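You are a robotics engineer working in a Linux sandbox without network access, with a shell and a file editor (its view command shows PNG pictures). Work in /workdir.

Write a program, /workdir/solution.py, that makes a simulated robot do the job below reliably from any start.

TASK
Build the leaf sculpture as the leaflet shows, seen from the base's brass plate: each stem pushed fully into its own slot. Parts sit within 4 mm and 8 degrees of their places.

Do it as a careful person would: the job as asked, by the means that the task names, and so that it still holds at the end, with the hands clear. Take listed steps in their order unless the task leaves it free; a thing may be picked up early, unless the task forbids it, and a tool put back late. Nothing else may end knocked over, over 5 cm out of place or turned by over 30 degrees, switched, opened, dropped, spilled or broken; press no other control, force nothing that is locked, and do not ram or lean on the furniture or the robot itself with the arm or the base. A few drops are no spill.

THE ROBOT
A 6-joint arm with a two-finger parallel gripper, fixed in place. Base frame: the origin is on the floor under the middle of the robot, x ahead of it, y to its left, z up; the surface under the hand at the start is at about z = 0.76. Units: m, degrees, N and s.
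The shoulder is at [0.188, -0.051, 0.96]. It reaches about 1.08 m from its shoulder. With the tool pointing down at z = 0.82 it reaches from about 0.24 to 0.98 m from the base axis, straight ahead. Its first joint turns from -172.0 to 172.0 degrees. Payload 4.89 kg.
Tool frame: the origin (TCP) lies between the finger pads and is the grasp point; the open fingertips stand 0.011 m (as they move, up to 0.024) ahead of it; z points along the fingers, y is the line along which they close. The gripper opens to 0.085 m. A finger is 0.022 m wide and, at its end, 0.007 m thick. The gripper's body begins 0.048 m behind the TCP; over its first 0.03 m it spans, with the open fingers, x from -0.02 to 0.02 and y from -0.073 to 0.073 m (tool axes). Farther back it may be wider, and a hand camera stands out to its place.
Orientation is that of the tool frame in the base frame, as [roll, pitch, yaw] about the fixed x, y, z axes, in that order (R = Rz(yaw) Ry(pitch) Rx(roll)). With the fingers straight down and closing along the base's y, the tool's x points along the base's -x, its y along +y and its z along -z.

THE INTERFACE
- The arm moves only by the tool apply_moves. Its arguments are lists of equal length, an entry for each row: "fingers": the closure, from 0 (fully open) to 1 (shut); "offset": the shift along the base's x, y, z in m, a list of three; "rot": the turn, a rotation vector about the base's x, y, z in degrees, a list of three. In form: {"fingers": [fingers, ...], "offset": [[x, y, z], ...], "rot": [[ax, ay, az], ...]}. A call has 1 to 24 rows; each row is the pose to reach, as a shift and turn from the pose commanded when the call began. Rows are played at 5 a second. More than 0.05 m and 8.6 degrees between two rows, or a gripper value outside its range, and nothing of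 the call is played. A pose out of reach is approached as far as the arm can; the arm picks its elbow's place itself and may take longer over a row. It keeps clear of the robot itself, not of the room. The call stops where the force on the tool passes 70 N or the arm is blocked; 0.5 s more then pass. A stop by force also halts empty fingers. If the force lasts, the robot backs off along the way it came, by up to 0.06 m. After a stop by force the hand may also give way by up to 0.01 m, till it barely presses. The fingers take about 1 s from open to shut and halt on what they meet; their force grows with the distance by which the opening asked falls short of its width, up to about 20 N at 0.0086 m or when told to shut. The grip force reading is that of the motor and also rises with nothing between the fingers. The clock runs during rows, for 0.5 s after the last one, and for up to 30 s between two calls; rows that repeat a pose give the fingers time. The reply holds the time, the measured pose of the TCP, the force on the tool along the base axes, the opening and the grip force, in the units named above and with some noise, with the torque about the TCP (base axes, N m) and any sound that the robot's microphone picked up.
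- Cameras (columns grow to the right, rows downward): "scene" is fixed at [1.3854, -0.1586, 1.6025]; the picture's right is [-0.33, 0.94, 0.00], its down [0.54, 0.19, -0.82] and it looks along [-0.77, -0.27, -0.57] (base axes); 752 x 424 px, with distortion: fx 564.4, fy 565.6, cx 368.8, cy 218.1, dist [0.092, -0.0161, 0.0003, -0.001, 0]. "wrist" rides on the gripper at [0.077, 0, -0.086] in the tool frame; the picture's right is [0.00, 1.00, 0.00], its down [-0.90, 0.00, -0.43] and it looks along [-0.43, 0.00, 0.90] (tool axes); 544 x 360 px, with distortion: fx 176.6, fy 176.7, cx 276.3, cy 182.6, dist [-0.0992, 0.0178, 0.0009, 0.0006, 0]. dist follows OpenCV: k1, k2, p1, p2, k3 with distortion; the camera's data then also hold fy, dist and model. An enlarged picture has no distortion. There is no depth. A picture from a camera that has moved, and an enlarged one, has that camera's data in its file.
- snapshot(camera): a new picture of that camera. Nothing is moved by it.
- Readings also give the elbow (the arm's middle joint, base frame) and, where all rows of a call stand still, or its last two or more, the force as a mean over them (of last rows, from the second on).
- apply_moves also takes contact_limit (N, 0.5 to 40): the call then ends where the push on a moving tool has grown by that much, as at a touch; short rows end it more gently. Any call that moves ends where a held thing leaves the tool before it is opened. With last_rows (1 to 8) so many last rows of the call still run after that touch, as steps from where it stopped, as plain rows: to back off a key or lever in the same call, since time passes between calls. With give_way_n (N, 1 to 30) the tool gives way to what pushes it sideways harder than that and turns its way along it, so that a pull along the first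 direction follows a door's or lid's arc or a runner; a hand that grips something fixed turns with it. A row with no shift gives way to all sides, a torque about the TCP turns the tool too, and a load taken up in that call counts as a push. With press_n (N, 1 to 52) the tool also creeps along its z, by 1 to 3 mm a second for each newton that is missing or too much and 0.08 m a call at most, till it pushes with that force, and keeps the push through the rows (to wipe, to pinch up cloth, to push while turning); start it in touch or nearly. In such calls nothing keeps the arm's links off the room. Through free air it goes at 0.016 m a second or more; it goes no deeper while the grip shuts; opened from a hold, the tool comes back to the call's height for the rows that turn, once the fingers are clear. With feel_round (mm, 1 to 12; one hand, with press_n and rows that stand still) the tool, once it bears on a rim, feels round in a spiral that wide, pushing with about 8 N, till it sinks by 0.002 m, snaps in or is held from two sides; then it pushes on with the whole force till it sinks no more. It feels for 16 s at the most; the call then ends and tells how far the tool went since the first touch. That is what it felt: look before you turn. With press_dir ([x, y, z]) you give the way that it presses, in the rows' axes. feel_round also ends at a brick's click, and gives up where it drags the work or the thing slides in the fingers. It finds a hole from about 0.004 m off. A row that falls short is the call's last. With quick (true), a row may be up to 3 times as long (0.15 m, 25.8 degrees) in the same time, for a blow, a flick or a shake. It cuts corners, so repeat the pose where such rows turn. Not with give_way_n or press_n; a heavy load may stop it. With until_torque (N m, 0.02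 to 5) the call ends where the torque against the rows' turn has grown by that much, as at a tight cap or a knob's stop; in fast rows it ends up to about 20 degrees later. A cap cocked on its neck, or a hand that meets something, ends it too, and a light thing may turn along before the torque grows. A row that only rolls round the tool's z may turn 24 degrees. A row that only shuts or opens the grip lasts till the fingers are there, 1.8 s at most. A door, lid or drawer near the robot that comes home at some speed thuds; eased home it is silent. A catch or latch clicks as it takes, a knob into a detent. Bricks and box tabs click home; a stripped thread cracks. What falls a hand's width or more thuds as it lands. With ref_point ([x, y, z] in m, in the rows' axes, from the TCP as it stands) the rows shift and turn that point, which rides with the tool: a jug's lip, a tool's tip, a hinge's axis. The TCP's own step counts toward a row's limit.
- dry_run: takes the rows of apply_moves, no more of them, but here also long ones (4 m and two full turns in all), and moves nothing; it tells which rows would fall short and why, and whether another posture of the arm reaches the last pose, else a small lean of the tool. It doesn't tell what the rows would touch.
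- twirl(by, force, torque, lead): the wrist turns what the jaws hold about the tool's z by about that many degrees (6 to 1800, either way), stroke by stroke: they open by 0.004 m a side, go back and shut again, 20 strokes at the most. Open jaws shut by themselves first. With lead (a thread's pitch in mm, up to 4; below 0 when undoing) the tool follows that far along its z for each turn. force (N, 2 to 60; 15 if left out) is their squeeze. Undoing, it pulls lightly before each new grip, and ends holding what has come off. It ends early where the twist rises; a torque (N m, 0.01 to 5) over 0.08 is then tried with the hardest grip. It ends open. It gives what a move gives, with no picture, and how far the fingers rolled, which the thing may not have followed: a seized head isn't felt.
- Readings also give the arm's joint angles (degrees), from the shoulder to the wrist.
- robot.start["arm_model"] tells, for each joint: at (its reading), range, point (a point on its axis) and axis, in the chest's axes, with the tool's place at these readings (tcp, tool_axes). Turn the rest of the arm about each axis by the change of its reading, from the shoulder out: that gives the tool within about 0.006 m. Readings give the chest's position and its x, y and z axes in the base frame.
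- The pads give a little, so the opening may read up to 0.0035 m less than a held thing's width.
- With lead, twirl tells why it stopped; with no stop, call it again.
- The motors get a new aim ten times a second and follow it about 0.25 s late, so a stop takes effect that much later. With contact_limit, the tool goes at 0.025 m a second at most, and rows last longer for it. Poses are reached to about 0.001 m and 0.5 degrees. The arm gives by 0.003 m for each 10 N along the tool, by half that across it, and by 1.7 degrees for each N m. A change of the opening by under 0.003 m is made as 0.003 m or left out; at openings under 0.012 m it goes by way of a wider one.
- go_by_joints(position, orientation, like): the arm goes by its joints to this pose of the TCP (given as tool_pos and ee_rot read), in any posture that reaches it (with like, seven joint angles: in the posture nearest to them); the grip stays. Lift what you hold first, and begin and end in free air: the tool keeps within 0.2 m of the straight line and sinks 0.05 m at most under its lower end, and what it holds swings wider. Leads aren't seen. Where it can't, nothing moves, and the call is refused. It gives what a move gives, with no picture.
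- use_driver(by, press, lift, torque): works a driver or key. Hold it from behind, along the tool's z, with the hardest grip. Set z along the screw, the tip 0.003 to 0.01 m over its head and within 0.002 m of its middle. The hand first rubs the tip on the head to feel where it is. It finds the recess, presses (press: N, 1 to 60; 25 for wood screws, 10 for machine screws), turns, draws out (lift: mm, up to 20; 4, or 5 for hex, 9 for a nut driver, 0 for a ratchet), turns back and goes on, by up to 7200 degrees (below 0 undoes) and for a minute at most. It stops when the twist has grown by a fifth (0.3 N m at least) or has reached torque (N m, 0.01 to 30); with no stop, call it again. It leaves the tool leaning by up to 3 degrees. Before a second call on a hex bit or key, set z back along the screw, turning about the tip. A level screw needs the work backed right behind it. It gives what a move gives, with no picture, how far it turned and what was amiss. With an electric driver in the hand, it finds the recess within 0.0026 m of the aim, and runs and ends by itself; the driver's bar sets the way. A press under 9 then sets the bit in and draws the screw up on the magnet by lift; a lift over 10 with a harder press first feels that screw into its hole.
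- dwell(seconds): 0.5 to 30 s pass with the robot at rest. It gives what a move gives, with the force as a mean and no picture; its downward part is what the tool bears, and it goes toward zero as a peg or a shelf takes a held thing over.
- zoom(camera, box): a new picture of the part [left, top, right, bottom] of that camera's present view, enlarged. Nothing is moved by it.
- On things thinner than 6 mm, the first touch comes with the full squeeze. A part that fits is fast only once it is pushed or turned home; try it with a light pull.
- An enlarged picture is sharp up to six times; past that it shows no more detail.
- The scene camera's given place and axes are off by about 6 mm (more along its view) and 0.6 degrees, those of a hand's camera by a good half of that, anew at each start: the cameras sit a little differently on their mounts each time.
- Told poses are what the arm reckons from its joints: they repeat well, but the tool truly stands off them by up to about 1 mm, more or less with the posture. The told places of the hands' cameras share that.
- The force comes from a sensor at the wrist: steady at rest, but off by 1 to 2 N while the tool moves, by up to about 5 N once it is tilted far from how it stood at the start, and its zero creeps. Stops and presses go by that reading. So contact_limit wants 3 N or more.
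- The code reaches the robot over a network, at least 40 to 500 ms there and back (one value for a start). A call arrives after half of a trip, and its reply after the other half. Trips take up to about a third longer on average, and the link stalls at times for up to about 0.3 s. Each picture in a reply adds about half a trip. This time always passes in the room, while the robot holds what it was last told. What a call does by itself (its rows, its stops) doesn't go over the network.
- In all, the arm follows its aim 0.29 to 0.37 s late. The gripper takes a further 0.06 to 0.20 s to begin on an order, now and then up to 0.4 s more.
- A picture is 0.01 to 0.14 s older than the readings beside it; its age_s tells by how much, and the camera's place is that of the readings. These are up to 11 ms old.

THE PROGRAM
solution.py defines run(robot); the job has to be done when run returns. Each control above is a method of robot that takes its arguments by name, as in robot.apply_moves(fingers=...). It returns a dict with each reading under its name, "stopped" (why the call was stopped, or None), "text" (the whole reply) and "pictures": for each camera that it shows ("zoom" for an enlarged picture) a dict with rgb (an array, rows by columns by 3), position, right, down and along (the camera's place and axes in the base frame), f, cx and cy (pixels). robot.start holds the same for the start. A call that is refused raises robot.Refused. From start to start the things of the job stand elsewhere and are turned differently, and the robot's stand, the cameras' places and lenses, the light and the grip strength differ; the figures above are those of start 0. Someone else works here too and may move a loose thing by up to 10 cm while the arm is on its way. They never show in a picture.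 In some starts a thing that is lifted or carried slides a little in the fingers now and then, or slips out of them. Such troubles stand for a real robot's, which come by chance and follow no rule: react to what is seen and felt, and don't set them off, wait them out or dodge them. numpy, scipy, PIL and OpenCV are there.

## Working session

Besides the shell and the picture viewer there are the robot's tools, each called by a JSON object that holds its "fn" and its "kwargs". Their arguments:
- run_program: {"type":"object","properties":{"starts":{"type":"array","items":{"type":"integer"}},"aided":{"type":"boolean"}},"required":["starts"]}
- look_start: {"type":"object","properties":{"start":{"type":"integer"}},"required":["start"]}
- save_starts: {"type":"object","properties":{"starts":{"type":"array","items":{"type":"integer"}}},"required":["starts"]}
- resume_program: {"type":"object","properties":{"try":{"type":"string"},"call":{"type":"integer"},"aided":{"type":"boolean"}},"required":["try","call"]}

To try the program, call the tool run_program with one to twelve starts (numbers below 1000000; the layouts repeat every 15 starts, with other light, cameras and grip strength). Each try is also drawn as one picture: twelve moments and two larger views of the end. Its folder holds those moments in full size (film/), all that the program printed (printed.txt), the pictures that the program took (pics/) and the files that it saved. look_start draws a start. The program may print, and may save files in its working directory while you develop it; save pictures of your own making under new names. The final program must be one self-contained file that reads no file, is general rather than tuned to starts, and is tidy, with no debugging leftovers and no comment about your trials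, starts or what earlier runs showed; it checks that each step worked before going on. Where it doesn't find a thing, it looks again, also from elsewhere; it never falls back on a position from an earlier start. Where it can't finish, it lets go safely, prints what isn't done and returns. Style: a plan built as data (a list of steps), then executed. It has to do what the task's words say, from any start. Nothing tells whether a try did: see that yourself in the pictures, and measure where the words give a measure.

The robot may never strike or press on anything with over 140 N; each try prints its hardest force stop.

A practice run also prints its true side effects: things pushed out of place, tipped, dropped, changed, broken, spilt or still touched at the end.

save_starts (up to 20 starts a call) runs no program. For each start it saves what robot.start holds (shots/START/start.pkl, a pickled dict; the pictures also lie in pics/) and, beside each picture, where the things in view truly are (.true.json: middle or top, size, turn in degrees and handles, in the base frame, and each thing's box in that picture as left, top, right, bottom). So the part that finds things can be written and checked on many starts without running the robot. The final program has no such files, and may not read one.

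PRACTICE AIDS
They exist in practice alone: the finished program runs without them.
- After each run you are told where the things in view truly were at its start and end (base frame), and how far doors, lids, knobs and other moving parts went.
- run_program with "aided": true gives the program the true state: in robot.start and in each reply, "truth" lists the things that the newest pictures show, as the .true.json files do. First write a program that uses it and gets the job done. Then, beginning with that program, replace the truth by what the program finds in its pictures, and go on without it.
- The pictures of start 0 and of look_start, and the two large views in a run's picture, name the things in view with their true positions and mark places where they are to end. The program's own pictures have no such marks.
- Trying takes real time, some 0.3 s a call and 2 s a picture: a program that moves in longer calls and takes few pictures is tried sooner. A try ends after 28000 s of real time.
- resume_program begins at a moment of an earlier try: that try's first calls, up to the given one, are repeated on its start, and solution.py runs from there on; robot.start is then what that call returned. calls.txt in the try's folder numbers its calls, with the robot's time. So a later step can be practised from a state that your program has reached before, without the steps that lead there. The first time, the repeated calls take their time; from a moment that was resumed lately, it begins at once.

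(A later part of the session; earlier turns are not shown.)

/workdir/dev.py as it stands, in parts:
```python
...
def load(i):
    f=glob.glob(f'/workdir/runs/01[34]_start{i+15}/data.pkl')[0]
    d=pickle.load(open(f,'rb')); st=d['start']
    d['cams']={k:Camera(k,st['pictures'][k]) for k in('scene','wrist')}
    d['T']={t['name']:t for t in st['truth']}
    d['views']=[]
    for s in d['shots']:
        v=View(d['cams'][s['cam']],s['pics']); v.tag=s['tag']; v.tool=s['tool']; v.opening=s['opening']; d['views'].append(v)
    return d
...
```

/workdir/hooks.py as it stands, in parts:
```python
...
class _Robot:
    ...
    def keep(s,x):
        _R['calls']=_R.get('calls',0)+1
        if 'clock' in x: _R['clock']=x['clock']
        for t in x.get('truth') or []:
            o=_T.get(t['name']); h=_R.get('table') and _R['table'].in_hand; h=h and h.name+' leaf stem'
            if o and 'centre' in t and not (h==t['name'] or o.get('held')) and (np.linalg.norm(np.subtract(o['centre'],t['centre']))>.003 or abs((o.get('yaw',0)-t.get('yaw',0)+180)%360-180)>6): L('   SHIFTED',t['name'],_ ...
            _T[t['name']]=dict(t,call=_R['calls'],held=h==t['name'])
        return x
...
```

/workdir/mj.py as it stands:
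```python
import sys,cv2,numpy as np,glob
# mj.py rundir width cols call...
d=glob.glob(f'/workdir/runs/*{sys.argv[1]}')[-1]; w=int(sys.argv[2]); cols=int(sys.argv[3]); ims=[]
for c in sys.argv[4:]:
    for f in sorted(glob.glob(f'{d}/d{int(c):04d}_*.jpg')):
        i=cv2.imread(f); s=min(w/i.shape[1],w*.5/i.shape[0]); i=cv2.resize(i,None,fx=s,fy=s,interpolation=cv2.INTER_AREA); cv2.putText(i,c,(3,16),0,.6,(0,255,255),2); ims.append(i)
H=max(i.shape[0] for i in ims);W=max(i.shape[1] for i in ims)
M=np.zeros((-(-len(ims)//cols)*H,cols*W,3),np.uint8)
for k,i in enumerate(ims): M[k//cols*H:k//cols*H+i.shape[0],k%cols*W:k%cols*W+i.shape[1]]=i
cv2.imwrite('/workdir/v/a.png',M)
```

```bash
cd /workdir; cat > ev.sh <<'E'
#!/bin/bash
# key events of a run log
grep -E "MOVE|PRINT|SEARCH|SURVEY|SHIFTED|NONE|False q|reach|sound|thud|END|Trace|Error" runs/$1/log.txt | cut -c1-${2:-150}
E
chmod +x ev.sh; ./ev.sh 021_start60; echo; ./ev.sh 021_start69
```

```text
   0    0.0 SURVEY
  95   69.1 MOVE short green ('shank', 1, 2, 45, 1) G m 0.004 -> lay [0.25, -0.584, 0.768] cpu 5.8
 113  135.0 MOVE short green ('shank', 1, 2, 55, 1)  m 0.004 -> SLOT [0.14, -0.505, 0.776] cpu 0.2
 140  174.1 MOVE short black ('flange', 0, 2, 0, 1) G m 0.004 -> lay [0.165, -0.601, 0.768] cpu 2.0
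 145  190.3    fit short black rest False q0.06/0.06 n1 views [0.07, 0.0] foot [0.0, 0.0, 0.0] rot [0.0, 0.0, 0.0] err[-1.2, 1.1, -0.9] tilt 92/93
 145  190.3 SEARCH [0.601, -0.661, 0.764]
 161  213.2 MOVE short black ('shank', 1, 2, 45, 1) G m 0.0008 -> hole [0.469, -0.466, 0.768] cpu 1.7
 190  270.8 MOVE short black ('leaf', 3, 1, 90, 1)  m 0.004 -> SLOT [0.029, -0.557, 0.776] cpu 0.2
 214  304.9 MOVE tall black ('shank', 5, 1, 0, 1) G m 0.004 -> lay [0.377, -0.669, 0.768] cpu 8.2
 222  328.6    SHIFTED tall black leaf stem [0.0, 0.0, 0.0] yaw 107.0 138.0 since 221
 235  348.7 MOVE short gold ('shank', 1, 2, -35, 1)  m 0.004 -> lay [0.272, -0.506, 0.768] cpu 1.9
 252  381.2 MOVE short gold ('shank', 1, 2, 45, 1) G m 0.004 -> SLOT [-0.126, -0.594, 0.776] cpu 0.4
 263  409.3    SHIFTED mug [-160.0, 0.0, 0.0] yaw 150.0 -160.0 since 263
 264  412.1    SHIFTED mug [160.0, 0.0, 0.0] yaw -160.0 150.0 since 263
 264  412.1    SHIFTED mug [-160.0, 0.0, 0.0] yaw 150.0 -160.0 since 264
 265  412.1    SHIFTED mug [160.0, 0.0, 0.0] yaw -160.0 150.0 since 264
 265  412.1    SHIFTED mug [-160.0, 0.0, 0.0] yaw 150.0 -160.0 since 265
 266  412.1    SHIFTED mug [160.0, 0.0, 0.0] yaw -160.0 150.0 since 265
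 266  412.1    SHIFTED mug [-160.0, 0.0, 0.0] yaw 150.0 -160.0 since 266
 267  412.1    SHIFTED mug [160.0, 0.0, 0.0] yaw -160.0 150.0 since 266
 267  412.1    SHIFTED mug [-160.0, 0.0, 0.0] yaw 150.0 -160.0 since 267
 268  415.0    SHIFTED mug [160.0, 0.0, 0.0] yaw -160.0 150.0 since 267
 268  415.0    SHIFTED mug [-160.0, 0.0, 0.0] yaw 150.0 -160.0 since 268
 269  415.0    SHIFTED mug [160.0, 0.0, 0.0] yaw -160.0 150.0 since 268
 269  415.0    SHIFTED mug [-160.0, 0.0, 0.0] yaw 150.0 -160.0 since 269
 270  415.0    SHIFTED mug [160.0, 0.0, 0.0] yaw -160.0 150.0 since 269
 270  415.0    SHIFTED mug [-160.0, 0.0, 0.0] yaw 150.0 -160.0 since 270
 271  417.0    SHIFTED mug [160.0, 0.0, 0.0] yaw -160.0 150.0 since 270
 271  417.0    SHIFTED mug [-160.0, 0.0, 0.0] yaw 150.0 -160.0 since 271
 272  419.4    SHIFTED mug [160.0, 0.0, 0.0] yaw -160.0 150.0 since 271
 272  419.4    SHIFTED mug [-160.0, 0.0, 0.0] yaw 150.0 -160.0 since 272
 273  422.3    SHIFTED mug [160.0, 0.0, 0.0] yaw -160.0 150.0 since 272
 273  422.3    SHIFTED mug [-160.0, 0.0, 0.0] yaw 150.0 -160.0 since 273
 274  422.3    SHIFTED mug [160.0, 0.0, 0.0] yaw -160.0 150.0 since 273
 274  422.3    SHIFTED mug [-160.0, 0.0, 0.0] yaw 150.0 -160.0 since 274
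 275  422.3    SHIFTED mug [160.0, 0.0, 0.0] yaw -160.0 150.0 since 274
 275  422.3    SHIFTED mug [-160.0, 0.0, 0.0] yaw 150.0 -160.0 since 275
 276  424.5    SHIFTED mug [160.0, 0.0, 0.0] yaw -160.0 150.0 since 275
 276  424.5    SHIFTED mug [-160.0, 0.0, 0.0] yaw 150.0 -160.0 since 276
 277  426.4    SHIFTED mug [160.0, 0.0, 0.0] yaw -160.0 150.0 since 276
 279  426.4 MOVE medium green ('shank', 2, 2, 45, 1) G m 0.004 -> hole [0.469, -0.466, 0.768] cpu 4.4
 309  477.8 MOVE medium green ('shank', 3, 3, 45, 1)  m 0.004 -> SLOT [-0.049, -0.575, 0.776] cpu 2.0
 378  566.8    fit medium green held False q0.32/0.39 n64 views [0.25, 0.06] foot [0.0, 0.0, 0.0] rot [0.0, 0.0, 0.0] err[1.0, 0.6, -6.1] tilt 1/18
 378  566.8 PRINT medium green stem: the stem can't be made out in the fingers
 400  594.4 PRINT medium green stem: held so, the stem can't be put into its hole
 404  598.0 PRINT medium green stem: held so, the stem can't be put into its hole
 408  602.4    fit medium green held False q0.17/0.23 n64 views [0.04, 0.13] foot [0.0, 0.0, 0.0] rot [0.0, 0.0, 0.0] err[1.7, 1.1, 2.3] tilt 1/5
 408  602.4 PRINT medium green stem: the stem can't be made out in the fingers
 408  602.4 PRINT medium green stem: there is no place to put the stem
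 408  602.4 PRINT Stopped: there is no place to put the stem
 413  616.1 PRINT Not in their slots: the tall black, medium green, tall gold, tall green, medium gold, medium black stems.
 413  616.1 END cpu 108 rss 550

   0    0.0 SURVEY
  94   75.2 MOVE short gold ('collar', 0, 2, -25, 1)  m 0.004 -> lay [0.346, -0.586, 0.768] cpu 2.5
 111  141.0 MOVE short gold ('shank', 1, 2, 45, 1)  m 0.004 -> SLOT [0.321, -0.464, 0.776] cpu 0.3
 137  177.9 MOVE short black ('leaf', 3, 3, 45, -1)  m 0.004 -> SLOT [0.168, -0.512, 0.776] cpu 0.5
 143  192.8    SHIFTED short black leaf stem [0.0, 0.0, 0.0] yaw 108.0 115.0 since 142
 162  219.0 MOVE short green ('flange', 0.009, 0, 0, 1) G m 0.004 -> lay [0.346, -0.586, 0.768] cpu 2.8
 181  259.7 MOVE short green ('shank', 1, 0, 45, 1)  m 0.004 -> hole [0.57, -0.466, 0.768] cpu 4.1
 207  300.5 MOVE short green ('leaf', 3, 1, 90, 1)  m 0.004 -> SLOT [0.061, -0.57, 0.776] cpu 0.2
 232  339.0 MOVE medium green ('shank', 2, 2, 25, 1) G m 0.004 -> lay [0.326, -0.598, 0.767] cpu 4.5
 251  375.4 MOVE medium green ('shank', 2, 2, 55, 1) G m 0.004 -> SLOT [0.244, -0.488, 0.776] cpu 1.3
 280  414.8 MOVE medium black ('leaf', 5, 1, 90, 1)  m 0.004 -> SLOT [0.016, -0.56, 0.776] cpu 8.1
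 291  447.9    SHIFTED mug [-160.0, 0.0, 0.0] yaw 150.0 -160.0 since 291
 292  447.9    SHIFTED mug [160.0, 0.0, 0.0] yaw -160.0 150.0 since 291
 292  447.9    SHIFTED mug [-160.0, 0.0, 0.0] yaw 150.0 -160.0 since 292
 293  447.9    SHIFTED mug [160.0, 0.0, 0.0] yaw -160.0 150.0 since 292
 293  447.9    SHIFTED mug [-160.0, 0.0, 0.0] yaw 150.0 -160.0 since 293
 294  447.9    SHIFTED mug [160.0, 0.0, 0.0] yaw -160.0 150.0 since 293
 294  447.9    SHIFTED mug [-160.0, 0.0, 0.0] yaw 150.0 -160.0 since 294
 295  450.7    SHIFTED mug [160.0, 0.0, 0.0] yaw -160.0 150.0 since 294
 295  450.7    SHIFTED mug [-160.0, 0.0, 0.0] yaw 150.0 -160.0 since 295
 296  450.7    SHIFTED mug [160.0, 0.0, 0.0] yaw -160.0 150.0 since 295
 296  450.7    SHIFTED mug [-160.0, 0.0, 0.0] yaw 150.0 -160.0 since 296
 297  450.7    SHIFTED mug [160.0, 0.0, 0.0] yaw -160.0 150.0 since 296
 297  450.7    SHIFTED mug [-160.0, 0.0, 0.0] yaw 150.0 -160.0 since 297
 298  450.7    SHIFTED mug [160.0, 0.0, 0.0] yaw -160.0 150.0 since 297
 298  450.7    SHIFTED mug [-160.0, 0.0, 0.0] yaw 150.0 -160.0 since 298
 299  453.3    SHIFTED mug [160.0, 0.0, 0.0] yaw -160.0 150.0 since 298
 299  453.3    SHIFTED mug [-160.0, 0.0, 0.0] yaw 150.0 -160.0 since 299
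 300  455.7    SHIFTED mug [160.0, 0.0, 0.0] yaw -160.0 150.0 since 299
 300  455.7    SHIFTED mug [-160.0, 0.0, 0.0] yaw 150.0 -160.0 since 300
 301  457.0    SHIFTED mug [160.0, 0.0, 0.0] yaw -160.0 150.0 since 300
 301  457.0    SHIFTED mug [-160.0, 0.0, 0.0] yaw 150.0 -160.0 since 301
 302  458.3    SHIFTED mug [160.0, 0.0, 0.0] yaw -160.0 150.0 since 301
 302  458.3    SHIFTED mug [-160.0, 0.0, 0.0] yaw 150.0 -160.0 since 302
 303  458.3    SHIFTED mug [160.0, 0.0, 0.0] yaw -160.0 150.0 since 302
 303  458.3    SHIFTED mug [-160.0, 0.0, 0.0] yaw 150.0 -160.0 since 303
 304  458.3    SHIFTED mug [160.0, 0.0, 0.0] yaw -160.0 150.0 since 303
 304  458.3    SHIFTED mug [-160.0, 0.0, 0.0] yaw 150.0 -160.0 since 304
 305  458.3    SHIFTED mug [160.0, 0.0, 0.0] yaw -160.0 150.0 since 304
 305  458.3    SHIFTED mug [-160.0, 0.0, 0.0] yaw 150.0 -160.0 since 305
 306  460.9    SHIFTED mug [160.0, 0.0, 0.0] yaw -160.0 150.0 since 305
 306  460.9    SHIFTED mug [-160.0, 0.0, 0.0] yaw 150.0 -160.0 since 306
 307  463.1    SHIFTED mug [160.0, 0.0, 0.0] yaw -160.0 150.0 since 306
 307  463.1    SHIFTED mug [-160.0, 0.0, 0.0] yaw 150.0 -160.0 since 307
 308  464.5    SHIFTED mug [160.0, 0.0, 0.0] yaw -160.0 150.0 since 307
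 308  464.5    SHIFTED mug [-160.0, 0.0, 0.0] yaw 150.0 -160.0 since 308
 309  465.8    SHIFTED mug [160.0, 0.0, 0.0] yaw -160.0 150.0 since 308
 309  465.8    SHIFTED mug [-160.0, 0.0, 0.0] yaw 150.0 -160.0 since 309
 310  465.8    SHIFTED mug [160.0, 0.0, 0.0] yaw -160.0 150.0 since 309
 310  465.8    SHIFTED mug [-160.0, 0.0, 0.0] yaw 150.0 -160.0 since 310
 311  465.8    SHIFTED mug [160.0, 0.0, 0.0] yaw -160.0 150.0 since 310
 311  465.8    SHIFTED mug [-160.0, 0.0, 0.0] yaw 150.0 -160.0 since 311
 312  465.8    SHIFTED mug [160.0, 0.0, 0.0] yaw -160.0 150.0 since 311
 312  465.8    SHIFTED mug [-160.0, 0.0, 0.0] yaw 150.0 -160.0 since 312
 313  468.3    SHIFTED mug [160.0, 0.0, 0.0] yaw -160.0 150.0 since 312
 313  468.3    SHIFTED mug [-160.0, 0.0, 0.0] yaw 150.0 -160.0 since 313
 314  470.6    SHIFTED mug [160.0, 0.0, 0.0] yaw -160.0 150.0 since 313
 314  470.6    SHIFTED mug [-160.0, 0.0, 0.0] yaw 150.0 -160.0 since 314
 315  471.9    SHIFTED mug [160.0, 0.0, 0.0] yaw -160.0 150.0 since 314
 315  471.9    SHIFTED mug [-160.0, 0.0, 0.0] yaw 150.0 -160.0 since 315
 316  473.2    SHIFTED mug [160.0, 0.0, 0.0] yaw -160.0 150.0 since 315
 316  473.2    SHIFTED mug [-160.0, 0.0, 0.0] yaw 150.0 -160.0 since 316
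 317  473.2    SHIFTED mug [160.0, 0.0, 0.0] yaw -160.0 150.0 since 316
 317  473.2    SHIFTED mug [-160.0, 0.0, 0.0] yaw 150.0 -160.0 since 317
 318  473.2    SHIFTED mug [160.0, 0.0, 0.0] yaw -160.0 150.0 since 317
 318  473.2    SHIFTED mug [-160.0, 0.0, 0.0] yaw 150.0 -160.0 since 318
 319  473.2    SHIFTED mug [160.0, 0.0, 0.0] yaw -160.0 150.0 since 318
 319  473.2    SHIFTED mug [-160.0, 0.0, 0.0] yaw 150.0 -160.0 since 319
 320  475.9    SHIFTED mug [160.0, 0.0, 0.0] yaw -160.0 150.0 since 319
 320  475.9    SHIFTED mug [-160.0, 0.0, 0.0] yaw 150.0 -160.0 since 320
 321  478.3    SHIFTED mug [160.0, 0.0, 0.0] yaw -160.0 150.0 since 320
 321  478.3    SHIFTED mug [-160.0, 0.0, 0.0] yaw 150.0 -160.0 since 321
 322  479.6    SHIFTED mug [160.0, 0.0, 0.0] yaw -160.0 150.0 since 321
 322  479.6    SHIFTED mug [-160.0, 0.0, 0.0] yaw 150.0 -160.0 since 322
 323  480.9    SHIFTED mug [160.0, 0.0, 0.0] yaw -160.0 150.0 since 322
 323  480.9    SHIFTED mug [-160.0, 0.0, 0.0] yaw 150.0 -160.0 since 323
 324  480.9    SHIFTED mug [160.0, 0.0, 0.0] yaw -160.0 150.0 since 323
 324  480.9    SHIFTED mug [-160.0, 0.0, 0.0] yaw 150.0 -160.0 since 324
 325  480.9    SHIFTED mug [160.0, 0.0, 0.0] yaw -160.0 150.0 since 324
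 325  480.9    SHIFTED mug [-160.0, 0.0, 0.0] yaw 150.0 -160.0 since 325
 326  480.9    SHIFTED mug [160.0, 0.0, 0.0] yaw -160.0 150.0 since 325
 326  480.9    SHIFTED mug [-160.0, 0.0, 0.0] yaw 150.0 -160.0 since 326
 327  483.5    SHIFTED mug [160.0, 0.0, 0.0] yaw -160.0 150.0 since 326
 327  483.5    SHIFTED mug [-160.0, 0.0, 0.0] yaw 150.0 -160.0 since 327
 328  486.0    SHIFTED mug [160.0, 0.0, 0.0] yaw -160.0 150.0 since 327
 328  486.0    SHIFTED mug [-160.0, 0.0, 0.0] yaw 150.0 -160.0 since 328
 329  488.8    SHIFTED mug [160.0, 0.0, 0.0] yaw -160.0 150.0 since 328
 329  488.8    SHIFTED mug [-160.0, 0.0, 0.0] yaw 150.0 -160.0 since 329
 330  488.8    SHIFTED mug [160.0, 0.0, 0.0] yaw -160.0 150.0 since 329
 330  488.8    SHIFTED mug [-160.0, 0.0, 0.0] yaw 150.0 -160.0 since 330
 331  488.8    SHIFTED mug [160.0, 0.0, 0.0] yaw -160.0 150.0 since 330
 331  488.8    SHIFTED mug [-160.0, 0.0, 0.0] yaw 150.0 -160.0 since 331
 332  488.8    SHIFTED mug [160.0, 0.0, 0.0] yaw -160.0 150.0 since 331
 332  488.8    SHIFTED mug [-160.0, 0.0, 0.0] yaw 150.0 -160.0 since 332
 333  491.7    SHIFTED mug [160.0, 0.0, 0.0] yaw -160.0 150.0 since 332
 333  491.7    SHIFTED mug [-160.0, 0.0, 0.0] yaw 150.0 -160.0 since 333
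 334  493.8    SHIFTED mug [160.0, 0.0, 0.0] yaw -160.0 150.0 since 333
 334  493.8    SHIFTED mug [-160.0, 0.0, 0.0] yaw 150.0 -160.0 since 334
 335  493.8    SHIFTED mug [160.0, 0.0, 0.0] yaw -160.0 150.0 since 334
 335  493.8    SHIFTED mug [-160.0, 0.0, 0.0] yaw 150.0 -160.0 since 335
 336  493.8    SHIFTED mug [160.0, 0.0, 0.0] yaw -160.0 150.0 since 335
 336  493.8    SHIFTED mug [-160.0, 0.0, 0.0] yaw 150.0 -160.0 since 336
 336  493.8 MOVE medium gold ('shank', 1, 2, 0, 1) G m 0.0008 -> lay [0.326, -0.598, 0.767] cpu 4.0
 354  529.6 MOVE medium gold ('shank', 2, 2, 45, 1) G m 0.004 -> hole [0.57, -0.466, 0.768] cpu 3.1
 383  569.8 MOVE medium gold ('shank', 3, 2, 65, 1)  m 0.004 -> SLOT [0.091, -0.536, 0.776] cpu 2.6
 393  593.5    SHIFTED mug [160.0, 0.0, 0.0] yaw -160.0 150.0 since 336
 416  618.6     out of reach, approached as far as the arm can: row 4 (row 4: the arm would meet the robot's body; short by 0.01 m and 0.0 degrees)
 416  618.6 PRINT medium gold stem: the arm can't reach there
 416  618.6 SEARCH [0.092, -0.536, 0.864]
 417  619.9     out of reach, approached as far as the arm can: row 2 (row 2: the arm would meet the robot's body; short by 0.016 m and 0.0 degrees)
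 417  619.9 PRINT Stopped: the arm can't reach there
 418  621.3     out of reach, approached as far as the arm can: row 2 (row 2: the arm would meet the robot's body; short by 0.022 m and 0.0 degrees)
 418  621.3 PRINT Stopped: the arm can't reach there
 418  621.3 PRINT Not in their slots: the tall black, tall gold, tall green stems.
 418  621.3 END cpu 92 rss 551
```

```bash
cd /workdir; sed -i "s/if o and 'centre' in t and not/if o and 'centre' in t and t['name']!='mug' and not/" hooks.py; cat > ev.sh <<'E'
#!/bin/bash
# key events of a run log
grep -v "SHIFTED mug" runs/$1/log.txt | grep -E "MOVE|PRINT|SEARCH|SURVEY|SHIFTED|NONE|False q|reach|sound|thud|END|Trace|Error" | sed -E "s/ +/ /g; s/, /,/g; s/'//g; s/ cpu.*//" | cut -c1-${2:-120} | head -${3:-60}
E
cat > lg.sh <<'E'
#!/bin/bash
# log lines between two calls
awk -v a=$2 -v b=$3 '$1>=a && $1<=b' runs/$1/log.txt | grep -v "SHIFTED mug" | sed -E "s/ +/ /g; s/, /,/g; s/'//g; s/stopped in row.*F /F/" | cut -c1-${4:-170} | head -${5:-60}
E
chmod +x *.sh; ./lg.sh 021_start60 309 378; ./lg.sh 021_start69 383 418
```

```text
 309 477.8 fit medium green rest True q0.73/0.73 n1 views [0.63,0.79] foot [0.3,-1.0,0.3] rot [-0.3,-0.2,0.4] err[-0.3,0.6,0.3] tilt 0/0
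 309 477.8 MOVE medium green (shank,3,3,45,1) m 0.004 -> SLOT [-0.049,-0.575,0.776] cpu 2.0
 314 493.5 fit medium green rest True q0.81/0.81 n1 views [0.81,0.0] foot [0.1,-0.4,-0.2] rot [0.4,-0.3,0.3] err[-0.5,-0.4,0.1] tilt 0/0
 316 498.9 feel False short of far [0.0,0.0,0.4] low z 62.0 F [2.1,-2.0,-0.8]
 317 500.6 grip 0.0 -> 0.006 19.6
 320 502.4 fit medium green held True q0.73/0.73 n2 views [0.73,0.0] foot [-1.3,-0.0,0.4] rot [-0.1,0.7,-0.8] err[-1.2,0.9,0.7] tilt 0/0
 324 508.8 reg 0.78 moved [-0.5,-1.2] views [[0.1,0.3,0.2],[0.0,-0.0,0.0]] err[-0.3,0.1] yaw 13.6/14.0
 324 508.8 fit medium green held True q0.47/0.55 n5 views [0.55,0.0] foot [-8.1,-0.7,-3.3] rot [-0.5,6.1,-2.6] err[-0.7,0.6,-4.0] tilt 5/0
 328 511.6 reg 0.83 moved [-0.1,0.4] views [[0.1,0.5,0.2],[-0.1,-0.6,0.3]] err[-0.4,0.5] yaw 13.6/14.0
 328 511.6 fit medium green held True q0.46/0.52 n64 views [0.46,0.0] foot [0.4,0.7,-0.1] rot [0.3,-0.2,0.7] err[0.0,-0.2,-3.8] tilt 0/5
 330 518.6 feel False short of far [-0.1,-0.4,0.8] low z 88.6 F [1.1,-1.7,-1.2]
 331 520.1 stop F[1.5,-2.1,-1.0] w 0.006
 331 520.1 feel True short of far [0.3,0.4,16.7] low z 85.7 F [1.5,-2.1,-1.0]
 334 520.1 reg 0.73 moved [-0.3,-0.3] views [[-0.0,0.4,0.2],[0.1,-0.3,0.0]] err[-0.7,0.2] yaw 13.6/14.0
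 334 520.1 fit medium green held True q0.32/0.49 n64 views [0.49,0.0] foot [-7.6,0.1,1.0] rot [0.2,6.1,2.9] err[-0.0,0.2,-5.5] tilt 7/6
 339 526.0 reg 0.81 moved [0.2,0.2] views [[0.0,0.5,0.3],[-0.1,-0.5,0.2]] err[-0.5,0.4] yaw 13.6/14.0
 339 526.0 fit medium green held True q0.68/0.68 n2 views [0.65,0.36] foot [0.2,0.4,0.0] rot [0.2,-0.1,-0.4] err[0.7,0.6,-4.4] tilt 0/13
 341 530.8 feel False short of far [-0.1,0.4,0.1] low z 88.7 F [1.9,-1.6,-1.1]
 342 532.2 stop F[1.7,-1.8,-1.4] w 0.006
 342 532.2 feel True short of far [-0.1,0.2,15.6] low z 85.2 F [1.7,-1.8,-1.4]
 345 532.2 reg 0.79 moved [0.2,0.0] views [[0.0,0.4,0.2],[-0.0,-0.5,0.2]] err[-0.3,0.5] yaw 13.6/14.0
 345 532.2 fit medium green held True q0.41/0.44 n64 views [0.33,0.35] foot [-0.1,0.3,0.3] rot [0.2,0.1,-1.5] err[0.3,1.0,-6.2] tilt 0/14
 350 538.1 reg 0.84 moved [0.2,0.1] views [[-0.1,0.4,0.4],[0.0,-0.5,0.1]] err[-0.1,0.6] yaw 13.6/14.0
 350 538.1 fit medium green held True q0.58/0.59 n2 views [0.55,0.28] foot [0.4,1.3,-0.1] rot [0.6,-0.2,-1.4] err[0.7,1.0,-5.9] tilt 1/14
 352 543.0 feel False short of far [-0.3,0.3,-0.5] low z 88.2 F [1.5,-1.5,-0.9]
 353 544.5 stop F[0.9,-1.5,-0.3] w 0.006
 353 544.5 feel True short of far [-0.7,-0.3,14.7] low z 84.4 F [0.9,-1.5,-0.3]
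 356 544.5 reg 0.76 moved [-0.2,0.0] views [[0.1,0.6,0.2],[-0.0,-0.6,0.2]] err[-0.3,0.6] yaw 13.6/14.0
 356 544.5 fit medium green held True q0.62/0.62 n2 views [0.55,0.33] foot [0.3,1.4,-0.1] rot [0.7,-0.1,-0.6] err[0.8,1.2,-6.2] tilt 0/15
 361 548.2 reg 0.82 moved [0.1,0.1] views [[0.1,0.5,0.2],[-0.1,-0.5,0.3]] err[-0.3,0.7] yaw 13.6/14.0
 361 548.2 fit medium green held True q0.61/0.61 n2 views [0.57,0.33] foot [0.3,1.4,-0.1] rot [0.6,-0.1,-1.2] err[0.5,0.7,-5.5] tilt 0/15
 363 553.0 feel False short of far [-0.3,0.1,-0.3] low z 88.4 F [1.4,-1.2,-1.2]
 364 554.6 stop F[0.9,-1.8,-0.4] w 0.006
 364 554.6 feel True short of far [-0.4,-0.3,14.3] low z 84.0 F [0.9,-1.8,-0.4]
 367 554.6 reg 0.79 moved [-0.1,-0.2] views [[0.0,0.6,0.2],[-0.0,-0.5,0.2]] err[-0.3,0.5] yaw 13.6/14.0
 367 554.6 fit medium green held True q0.36/0.36 n64 views [0.31,0.28] foot [0.2,1.1,-0.0] rot [0.5,-0.1,-1.2] err[0.7,1.2,-6.5] tilt 0/16
 372 560.3 reg 0.82 moved [0.1,-0.0] views [[-0.0,0.6,0.3],[-0.0,-0.6,0.2]] err[-0.3,0.4] yaw 13.6/14.0
 372 560.3 fit medium green held True q0.55/0.55 n2 views [0.56,0.13] foot [0.2,1.6,-0.0] rot [0.9,-0.1,-0.8] err[0.9,0.5,-6.4] tilt 0/17
 374 565.2 feel False short of far [-0.2,-0.1,0.1] low z 88.7 F [1.3,-1.5,-1.6]
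 375 566.8 stop F[1.5,-0.9,-0.9] w 0.006
 375 566.8 feel True short of far [-0.3,-0.1,13.8] low z 83.4 F [1.5,-0.9,-0.9]
 378 566.8 reg 0.78 moved [-0.1,0.1] views [[0.0,0.6,0.1],[-0.0,-0.6,0.2]] err[-0.3,0.5] yaw 13.6/14.0
 378 566.8 fit medium green held False q0.32/0.39 n64 views [0.25,0.06] foot [0.0,0.0,0.0] rot [0.0,0.0,0.0] err[1.0,0.6,-6.1] tilt 1/18
 378 566.8 PRINT medium green stem: the stem cant be made out in the fingers
 383 569.8 fit medium gold rest True q0.94/0.94 n1 views [0.87,0.94] foot [0.3,-0.1,0.7] rot [0.0,-0.0,0.4] err[-0.1,0.7,0.7] tilt 0/0
 383 569.8 MOVE medium gold (shank,3,2,65,1) m 0.004 -> SLOT [0.091,-0.536,0.776] cpu 2.6
 386 577.0 fit medium gold rest True q0.91/0.91 n1 views [0.86,0.9] foot [-0.2,-0.0,-0.1] rot [-0.0,0.1,-0.0] err[-0.2,0.7,0.6] tilt 0/0
 388 582.7 feel False short of far [-0.3,-0.5,0.3] low z 64.5 F [0.8,-0.5,-0.8]
 389 584.3 grip 0.0 -> 0.0059 25.1
 392 586.2 fit medium gold held True q0.92/0.92 n2 views [0.71,0.91] foot [-0.0,-0.0,-0.3] rot [-0.2,-0.2,-0.1] err[0.3,1.1,0.8] tilt 0/0
 397 595.3 reg 0.85 moved [0.2,0.1] views [[-0.1,0.5,-0.4],[0.0,-0.5,0.2]] err[-0.5,0.6] yaw -162.6/-163.0
 397 595.3 fit medium gold held True q0.76/0.76 n2 views [0.77,0.65] foot [0.1,-0.4,0.3] rot [-0.2,-0.1,1.4] err[0.4,-0.1,-0.1] tilt 0/0
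 401 598.3 reg 0.87 moved [0.2,0.2] views [[-0.2,0.4,-0.2],[0.1,-0.4,0.1]] err[-0.2,0.8] yaw -162.6/-163.0
 401 598.3 fit medium gold held True q0.67/0.68 n2 views [0.72,0.56] foot [-0.0,-0.0,-0.6] rot [-0.0,-0.0,0.8] err[0.1,0.3,0.0] tilt 1/1
 403 603.3 stop F[-0.8,-1.0,0.7] w 0.0059
 403 603.3 feel True short of far [0.0,0.4,3.0] low z 88.5 F [-0.8,-1.0,0.7]
 408 605.9 reg 0.86 moved [-0.0,-0.1] views [[-0.1,0.5,-0.2],[0.1,-0.5,0.2]] err[-0.3,0.7] yaw -162.6/-163.0
 408 605.9 fit medium gold held True q0.71/0.71 n2 views [0.77,0.6] foot [-0.4,-0.2,-0.5] rot [-0.2,0.1,1.8] err[-0.1,-0.4,-0.4] tilt 0/0
 410 611.1 feel False short of far [0.2,-0.4,0.5] low z 85.9 F [-0.7,-1.0,0.5]
 411 614.1 stop F[0.0,-0.2,1.6] w 0.0059
 411 614.1 feel True short of far [-0.1,-0.3,5.9] low z 72.3 F [0.0,-0.2,1.6]
 414 614.1 reg 0.78 moved [0.1,0.1] views [[-0.1,0.4,-0.3],[0.1,-0.5,0.1]] err[-0.1,0.8] yaw -162.6/-163.0
 414 614.1 fit medium gold held True q0.62/0.62 n2 views [0.61,0.5] foot [-0.7,-0.8,-0.9] rot [-0.8,0.3,2.9] err[-0.1,-0.2,-0.4] tilt 0/0
 415 616.9 grip 0.018 -> 0.018 0.3
 416 618.6 out of reach,approached as far as the arm can: row 4 (row 4: the arm would meet the robots body; short by 0.01 m and 0.0 degrees)
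 416 618.6 PRINT medium gold stem: the arm cant reach there
 416 618.6 SEARCH [0.092,-0.536,0.864]
 417 619.9 out of reach,approached as far as the arm can: row 2 (row 2: the arm would meet the robots body; short by 0.016 m and 0.0 degrees)
 417 619.9 PRINT Stopped: the arm cant reach there
 418 621.3 out of reach,approached as far as the arm can: row 2 (row 2: the arm would meet the robots body; short by 0.022 m and 0.0 degrees)
 418 621.3 PRINT Stopped: the arm cant reach there
 418 621.3 PRINT Not in their slots: the tall black,tall gold,tall green stems.
 418 621.3 END cpu 92 rss 551
```

```bash
cd /workdir; tail -5 runs/021_start69/calls.txt | cut -c1-400; python3 mj.py 021_start60 1100 1 324 328
```

```text
414 615.1 s zoom
415 616.9 s apply_moves
416 618.6 s apply_moves
417 619.9 s apply_moves
418 621.3 s apply_moves
```

View /workdir/v/a.png

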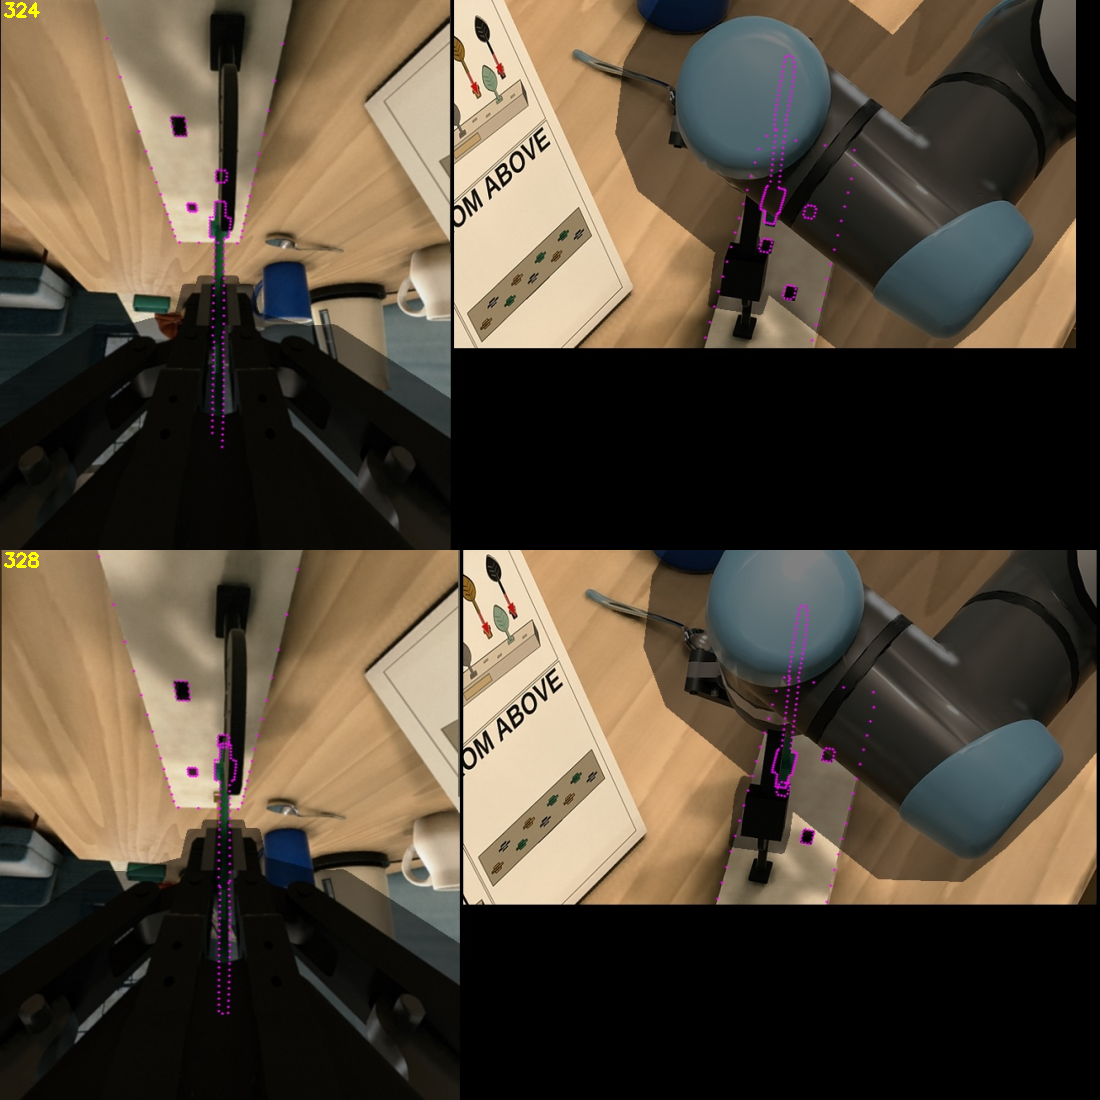

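```bash
cd /workdir; ./ev.sh 021_start61 120 45; echo; ./ev.sh 021_start73 120 45
```

```text
 0 0.0 SURVEY
 94 65.3 MOVE short gold (shank,1,2,45,1) G m 0.004 -> hole [0.569,-0.417,0.768]
 121 135.4 MOVE short gold (leaf,3,3,70,1) m 0.004 -> SLOT [0.059,-0.429,0.776]
 148 173.6 MOVE short green (shank,1,2,-35,1) G m 0.004 -> lay [0.424,-0.496,0.768]
 165 212.1 MOVE short green (shank,1,2,45,1) m 0.004 -> SLOT [0.319,-0.536,0.776]
 192 251.8 MOVE short black (flange,0,2,0,1) G m 0.004 -> lay [0.38,-0.404,0.768]
 197 265.3 SHIFTED short black leaf stem [3.0,-2.0,-2.0] yaw -81.0 -89.0 since 196
 199 268.2 SHIFTED short black leaf stem [-3.0,0.0,0.0] yaw -89.0 -88.0 since 198
 209 282.5 MOVE short black (shank,1,2,45,1) G m 0.004 -> SLOT [0.201,-0.502,0.776]
 243 329.2 MOVE medium green (shank,1,2,0,-1) G m 0.004 -> lay [0.408,-0.589,0.767]
 261 362.4 MOVE medium green (shank,2,2,45,1) G m 0.004 -> SLOT [0.13,-0.465,0.776]
 278 391.5 PRINT medium green stem: held so,the stem cant be put into its hole
 285 406.9 MOVE medium green (shank,2,2,45,1) G m 0.004 -> SLOT [0.13,-0.465,0.776]
 315 441.2 MOVE medium gold (shank,1,2,0,1) G m 0.0008 -> lay [0.408,-0.589,0.767]
 332 477.1 MOVE medium gold (shank,2,2,35,1) G m 0.0022 -> SLOT [0.272,-0.539,0.776]
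 363 526.2 MOVE medium black (shank,2,0,0,1) G m 0.0008 -> lay [0.804,-0.559,0.767]
 367 539.2 fit medium black rest False q0.17/0.17 n1 views [0.11,0.11] foot [0.0,0.0,0.0] rot [0.0,0.0,0.0] err[-0.9,0.2
 367 539.2 SEARCH [0.851,-0.485,0.763]
 382 558.7 MOVE medium black (shank,2,0,0,1) G m 0.0008 -> lay [0.804,-0.559,0.767]
 386 577.3 fit medium black rest False q0.16/0.16 n1 views [0.13,0.12] foot [0.0,0.0,0.0] rot [0.0,0.0,0.0] err[-0.5,0.4
 386 577.3 SEARCH [0.851,-0.485,0.764]
 401 596.8 MOVE medium black (shank,2,2,0,1) G m 0.0008 -> lay [0.804,-0.559,0.767]
 405 611.5 fit medium black rest False q0.16/0.16 n1 views [0.14,0.12] foot [0.0,0.0,0.0] rot [0.0,0.0,0.0] err[-0.4,0.3
 405 611.5 SEARCH [0.851,-0.485,0.764]
 420 630.9 MOVE medium black (shank,2,2,0,1) G m 0.0008 -> lay [0.804,-0.559,0.767]
 424 649.2 fit medium black rest False q0.16/0.16 n1 views [0.12,0.12] foot [0.0,0.0,0.0] rot [0.0,0.0,0.0] err[-0.5,0.3
 424 649.2 SEARCH [0.851,-0.485,0.764]
 439 668.8 MOVE medium black (shank,2,2,0,1) G m 0.0008 -> lay [0.804,-0.559,0.767]
 443 687.3 fit medium black rest False q0.16/0.16 n1 views [0.13,0.14] foot [0.0,0.0,0.0] rot [0.0,0.0,0.0] err[-0.5,0.3
 443 687.3 SEARCH [0.851,-0.485,0.764]
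 458 706.8 MOVE medium black (shank,2,2,0,1) G m 0.0008 -> lay [0.804,-0.559,0.767]
 462 722.4 fit medium black rest False q0.17/0.17 n1 views [0.15,0.12] foot [0.0,0.0,0.0] rot [0.0,0.0,0.0] err[-0.5,0.3
 462 722.4 SEARCH [0.851,-0.485,0.764]
 477 741.8 MOVE medium black (shank,2,2,0,1) G m 0.0008 -> lay [0.804,-0.559,0.767]
 481 757.3 fit medium black rest False q0.16/0.16 n1 views [0.12,0.12] foot [0.0,0.0,0.0] rot [0.0,0.0,0.0] err[-0.4,0.2
 481 757.3 SEARCH [0.851,-0.485,0.764]
 496 776.8 MOVE medium black (shank,2,2,0,1) G m 0.0008 -> lay [0.804,-0.559,0.767]
 500 793.3 fit medium black rest False q0.16/0.16 n1 views [0.12,0.14] foot [0.0,0.0,0.0] rot [0.0,0.0,0.0] err[-0.5,0.3
 500 793.3 SEARCH [0.851,-0.485,0.764]
 515 813.0 MOVE medium black (shank,2,2,0,1) G m 0.0008 -> lay [0.804,-0.559,0.767]
 519 830.1 fit medium black rest False q0.16/0.16 n1 views [0.12,0.14] foot [0.0,0.0,0.0] rot [0.0,0.0,0.0] err[-0.4,0.3
 519 830.1 SEARCH [0.851,-0.485,0.764]
 534 849.5 MOVE medium black (shank,2,2,0,1) G m 0.0008 -> lay [0.804,-0.559,0.767]
 538 866.9 fit medium black rest False q0.16/0.16 n1 views [0.13,0.13] foot [0.0,0.0,0.0] rot [0.0,0.0,0.0] err[-0.5,0.3
 538 866.9 SEARCH [0.851,-0.485,0.764]

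 0 0.0 SURVEY
 94 82.1 MOVE short gold (shank,1,2,-35,1) m 0.004 -> lay [0.373,-0.452,0.768]
 111 149.8 MOVE short gold (shank,1,2,45,1) m 0.004 -> SLOT [0.325,-0.552,0.776]
 133 183.7 fit short gold held False q0.00/0.12 n64 views [0.0,0.0] foot [0.0,0.0,0.0] rot [0.0,0.0,0.0] err[1.0,-0.8,-0
 133 183.7 PRINT short gold stem: the stem cant be made out in the fingers
 146 201.1 fit short gold held False q0.00/0.10 n64 views [0.0,0.0] foot [0.0,0.0,0.0] rot [0.0,0.0,0.0] err[1.0,-0.2,-1
 146 201.1 PRINT short gold stem: the stem cant be made out in the fingers
 153 218.8 MOVE short gold (shank,1,2,55,1) G m 0.004 -> SLOT [0.323,-0.553,0.776]
 175 251.3 fit short gold held False q0.00/0.13 n64 views [0.0,0.0] foot [0.0,0.0,0.0] rot [0.0,0.0,0.0] err[1.6,-0.7,-0
 175 251.3 PRINT short gold stem: the stem cant be made out in the fingers
 188 268.4 fit short gold held False q0.00/0.06 n64 views [0.0,0.0] foot [0.0,0.0,0.0] rot [0.0,0.0,0.0] err[1.4,-0.5,-0
 188 268.4 PRINT short gold stem: the stem cant be made out in the fingers
 196 289.4 MOVE short gold (shank,1,2,45,-1) G m 0.004 -> SLOT [0.323,-0.553,0.776]
 222 333.4 MOVE short black (shank,1,0,45,1) m 0.004 -> SLOT [0.191,-0.464,0.776]
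 248 372.6 MOVE short green (shank,1,4,-35,1) G m 0.0008 -> lay [0.421,-0.5,0.768]
 266 413.1 MOVE short green (shank,1,0,45,1) G m 0.004 -> hole [0.521,-0.417,0.768]
 274 433.0 PRINT short green stem: stopped in row 5: the held thing left the tool; the commanded pose is now the measure
 274 433.0 SEARCH [0.373,-0.471,0.804]
 290 457.2 MOVE short green (shank,1,0,45,1) G m 0.004 -> hole [0.521,-0.417,0.768]
 320 518.7 MOVE short green (leaf,3,1,70,1) m 0.004 -> SLOT [0.077,-0.419,0.776]
 348 562.9 MOVE medium green (collar,1,2,25,1) G m 0.004 -> lay [0.362,-0.453,0.767]
 366 603.3 MOVE medium green (shank,2,2,45,1) G m 0.004 -> SLOT [0.257,-0.508,0.776]
 395 645.5 MOVE medium gold (shank,1,2,-20,1) G m 0.004 -> lay [0.296,-0.439,0.767]
 404 669.3 SHIFTED remote power key [-3.0,0.0,0.0] yaw None None since 403
 413 684.6 MOVE medium gold (shank,3,2,55,1) G m 0.004 -> SLOT [0.123,-0.421,0.776]
 430 715.1 PRINT medium gold stem: held so,the stem cant be put into its hole
 438 736.2 MOVE medium gold (shank,2,2,45,1) G m 0.004 -> SLOT [0.123,-0.421,0.776]
 465 780.5 PRINT medium gold stem: held so,the stem cant be put into its hole
 473 799.2 MOVE medium gold (shank,2,2,45,1) G m 0.004 -> SLOT [0.123,-0.421,0.776]
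 497 837.7 PRINT medium gold stem: held so,the stem cant be put into its hole
 505 857.1 MOVE medium gold (shank,2,2,45,1) G m 0.004 -> SLOT [0.123,-0.421,0.776]
 536 901.6 MOVE medium black (shank,3,2,0,-1) G m 0.0008 -> SLOT [0.056,-0.378,0.776]
 540 920.9 fit medium black rest False q0.10/0.10 n1 views [0.14,0.11] foot [0.0,0.0,0.0] rot [0.0,0.0,0.0] err[0.9,0.2,
 540 920.9 SEARCH [0.775,-0.407,0.764]
 556 947.6 MOVE medium black (shank,3,2,0,-1) G m 0.0008 -> SLOT [0.056,-0.378,0.776]
 559 965.7 fit medium black rest False q0.11/0.11 n1 views [0.19,0.07] foot [0.0,0.0,0.0] rot [0.0,0.0,0.0] err[0.9,0.0,
 559 965.7 SEARCH [0.775,-0.407,0.764]
 575 992.4 MOVE medium black (shank,3,2,0,-1) G m 0.0008 -> SLOT [0.056,-0.378,0.776]
 578 1008.5 fit medium black rest False q0.08/0.08 n1 views [0.19,0.09] foot [0.0,0.0,0.0] rot [0.0,0.0,0.0] err[0.9,0.1
 578 1008.5 SEARCH [0.775,-0.407,0.764]
 594 1035.1 MOVE medium black (shank,3,2,0,-1) G m 0.0008 -> SLOT [0.056,-0.378,0.776]
 597 1052.0 fit medium black rest False q0.08/0.08 n1 views [0.16,0.07] foot [0.0,0.0,0.0] rot [0.0,0.0,0.0] err[0.8,0.1
 597 1052.0 SEARCH [0.775,-0.407,0.764]
 613 1078.7 MOVE medium black (shank,3,2,0,-1) G m 0.0008 -> SLOT [0.056,-0.378,0.776]
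 616 1094.9 fit medium black rest False q0.08/0.08 n1 views [0.14,0.08] foot [0.0,0.0,0.0] rot [0.0,0.0,0.0] err[0.9,0.2
```

```bash
cd /workdir; cat > mj.py <<'E'
import sys,cv2,numpy as np,glob
# mj.py width cols run:call ...
w=int(sys.argv[1]); cols=int(sys.argv[2]); ims=[]
for a in sys.argv[3:]:
    r,c=a.split(':'); d=sorted(glob.glob(f'/workdir/runs/*start{r}'))[-1] if '_' not in r else '/workdir/runs/'+r
    for f in sorted(glob.glob(f'{d}/d{int(c):04d}_*.jpg')):
        i=cv2.imread(f); s=min(w/i.shape[1],w*.36/i.shape[0]); i=cv2.resize(i,None,fx=s,fy=s,interpolation=cv2.INTER_AREA); cv2.putText(i,a,(3,16),0,.6,(0,255,255),2); ims.append(i)
H=max(i.shape[0] for i in ims);W=max(i.shape[1] for i in ims)
M=np.zeros((-(-len(ims)//cols)*H,cols*W,3),np.uint8)
for k,i in enumerate(ims): M[k//cols*H:k//cols*H+i.shape[0],k%cols*W:k%cols*W+i.shape[1]]=i
cv2.imwrite('/workdir/v/a.png',M)
E
python3 mj.py 900 1 61:367 73:540 73:133 60:145
```

```text
(no output)
```

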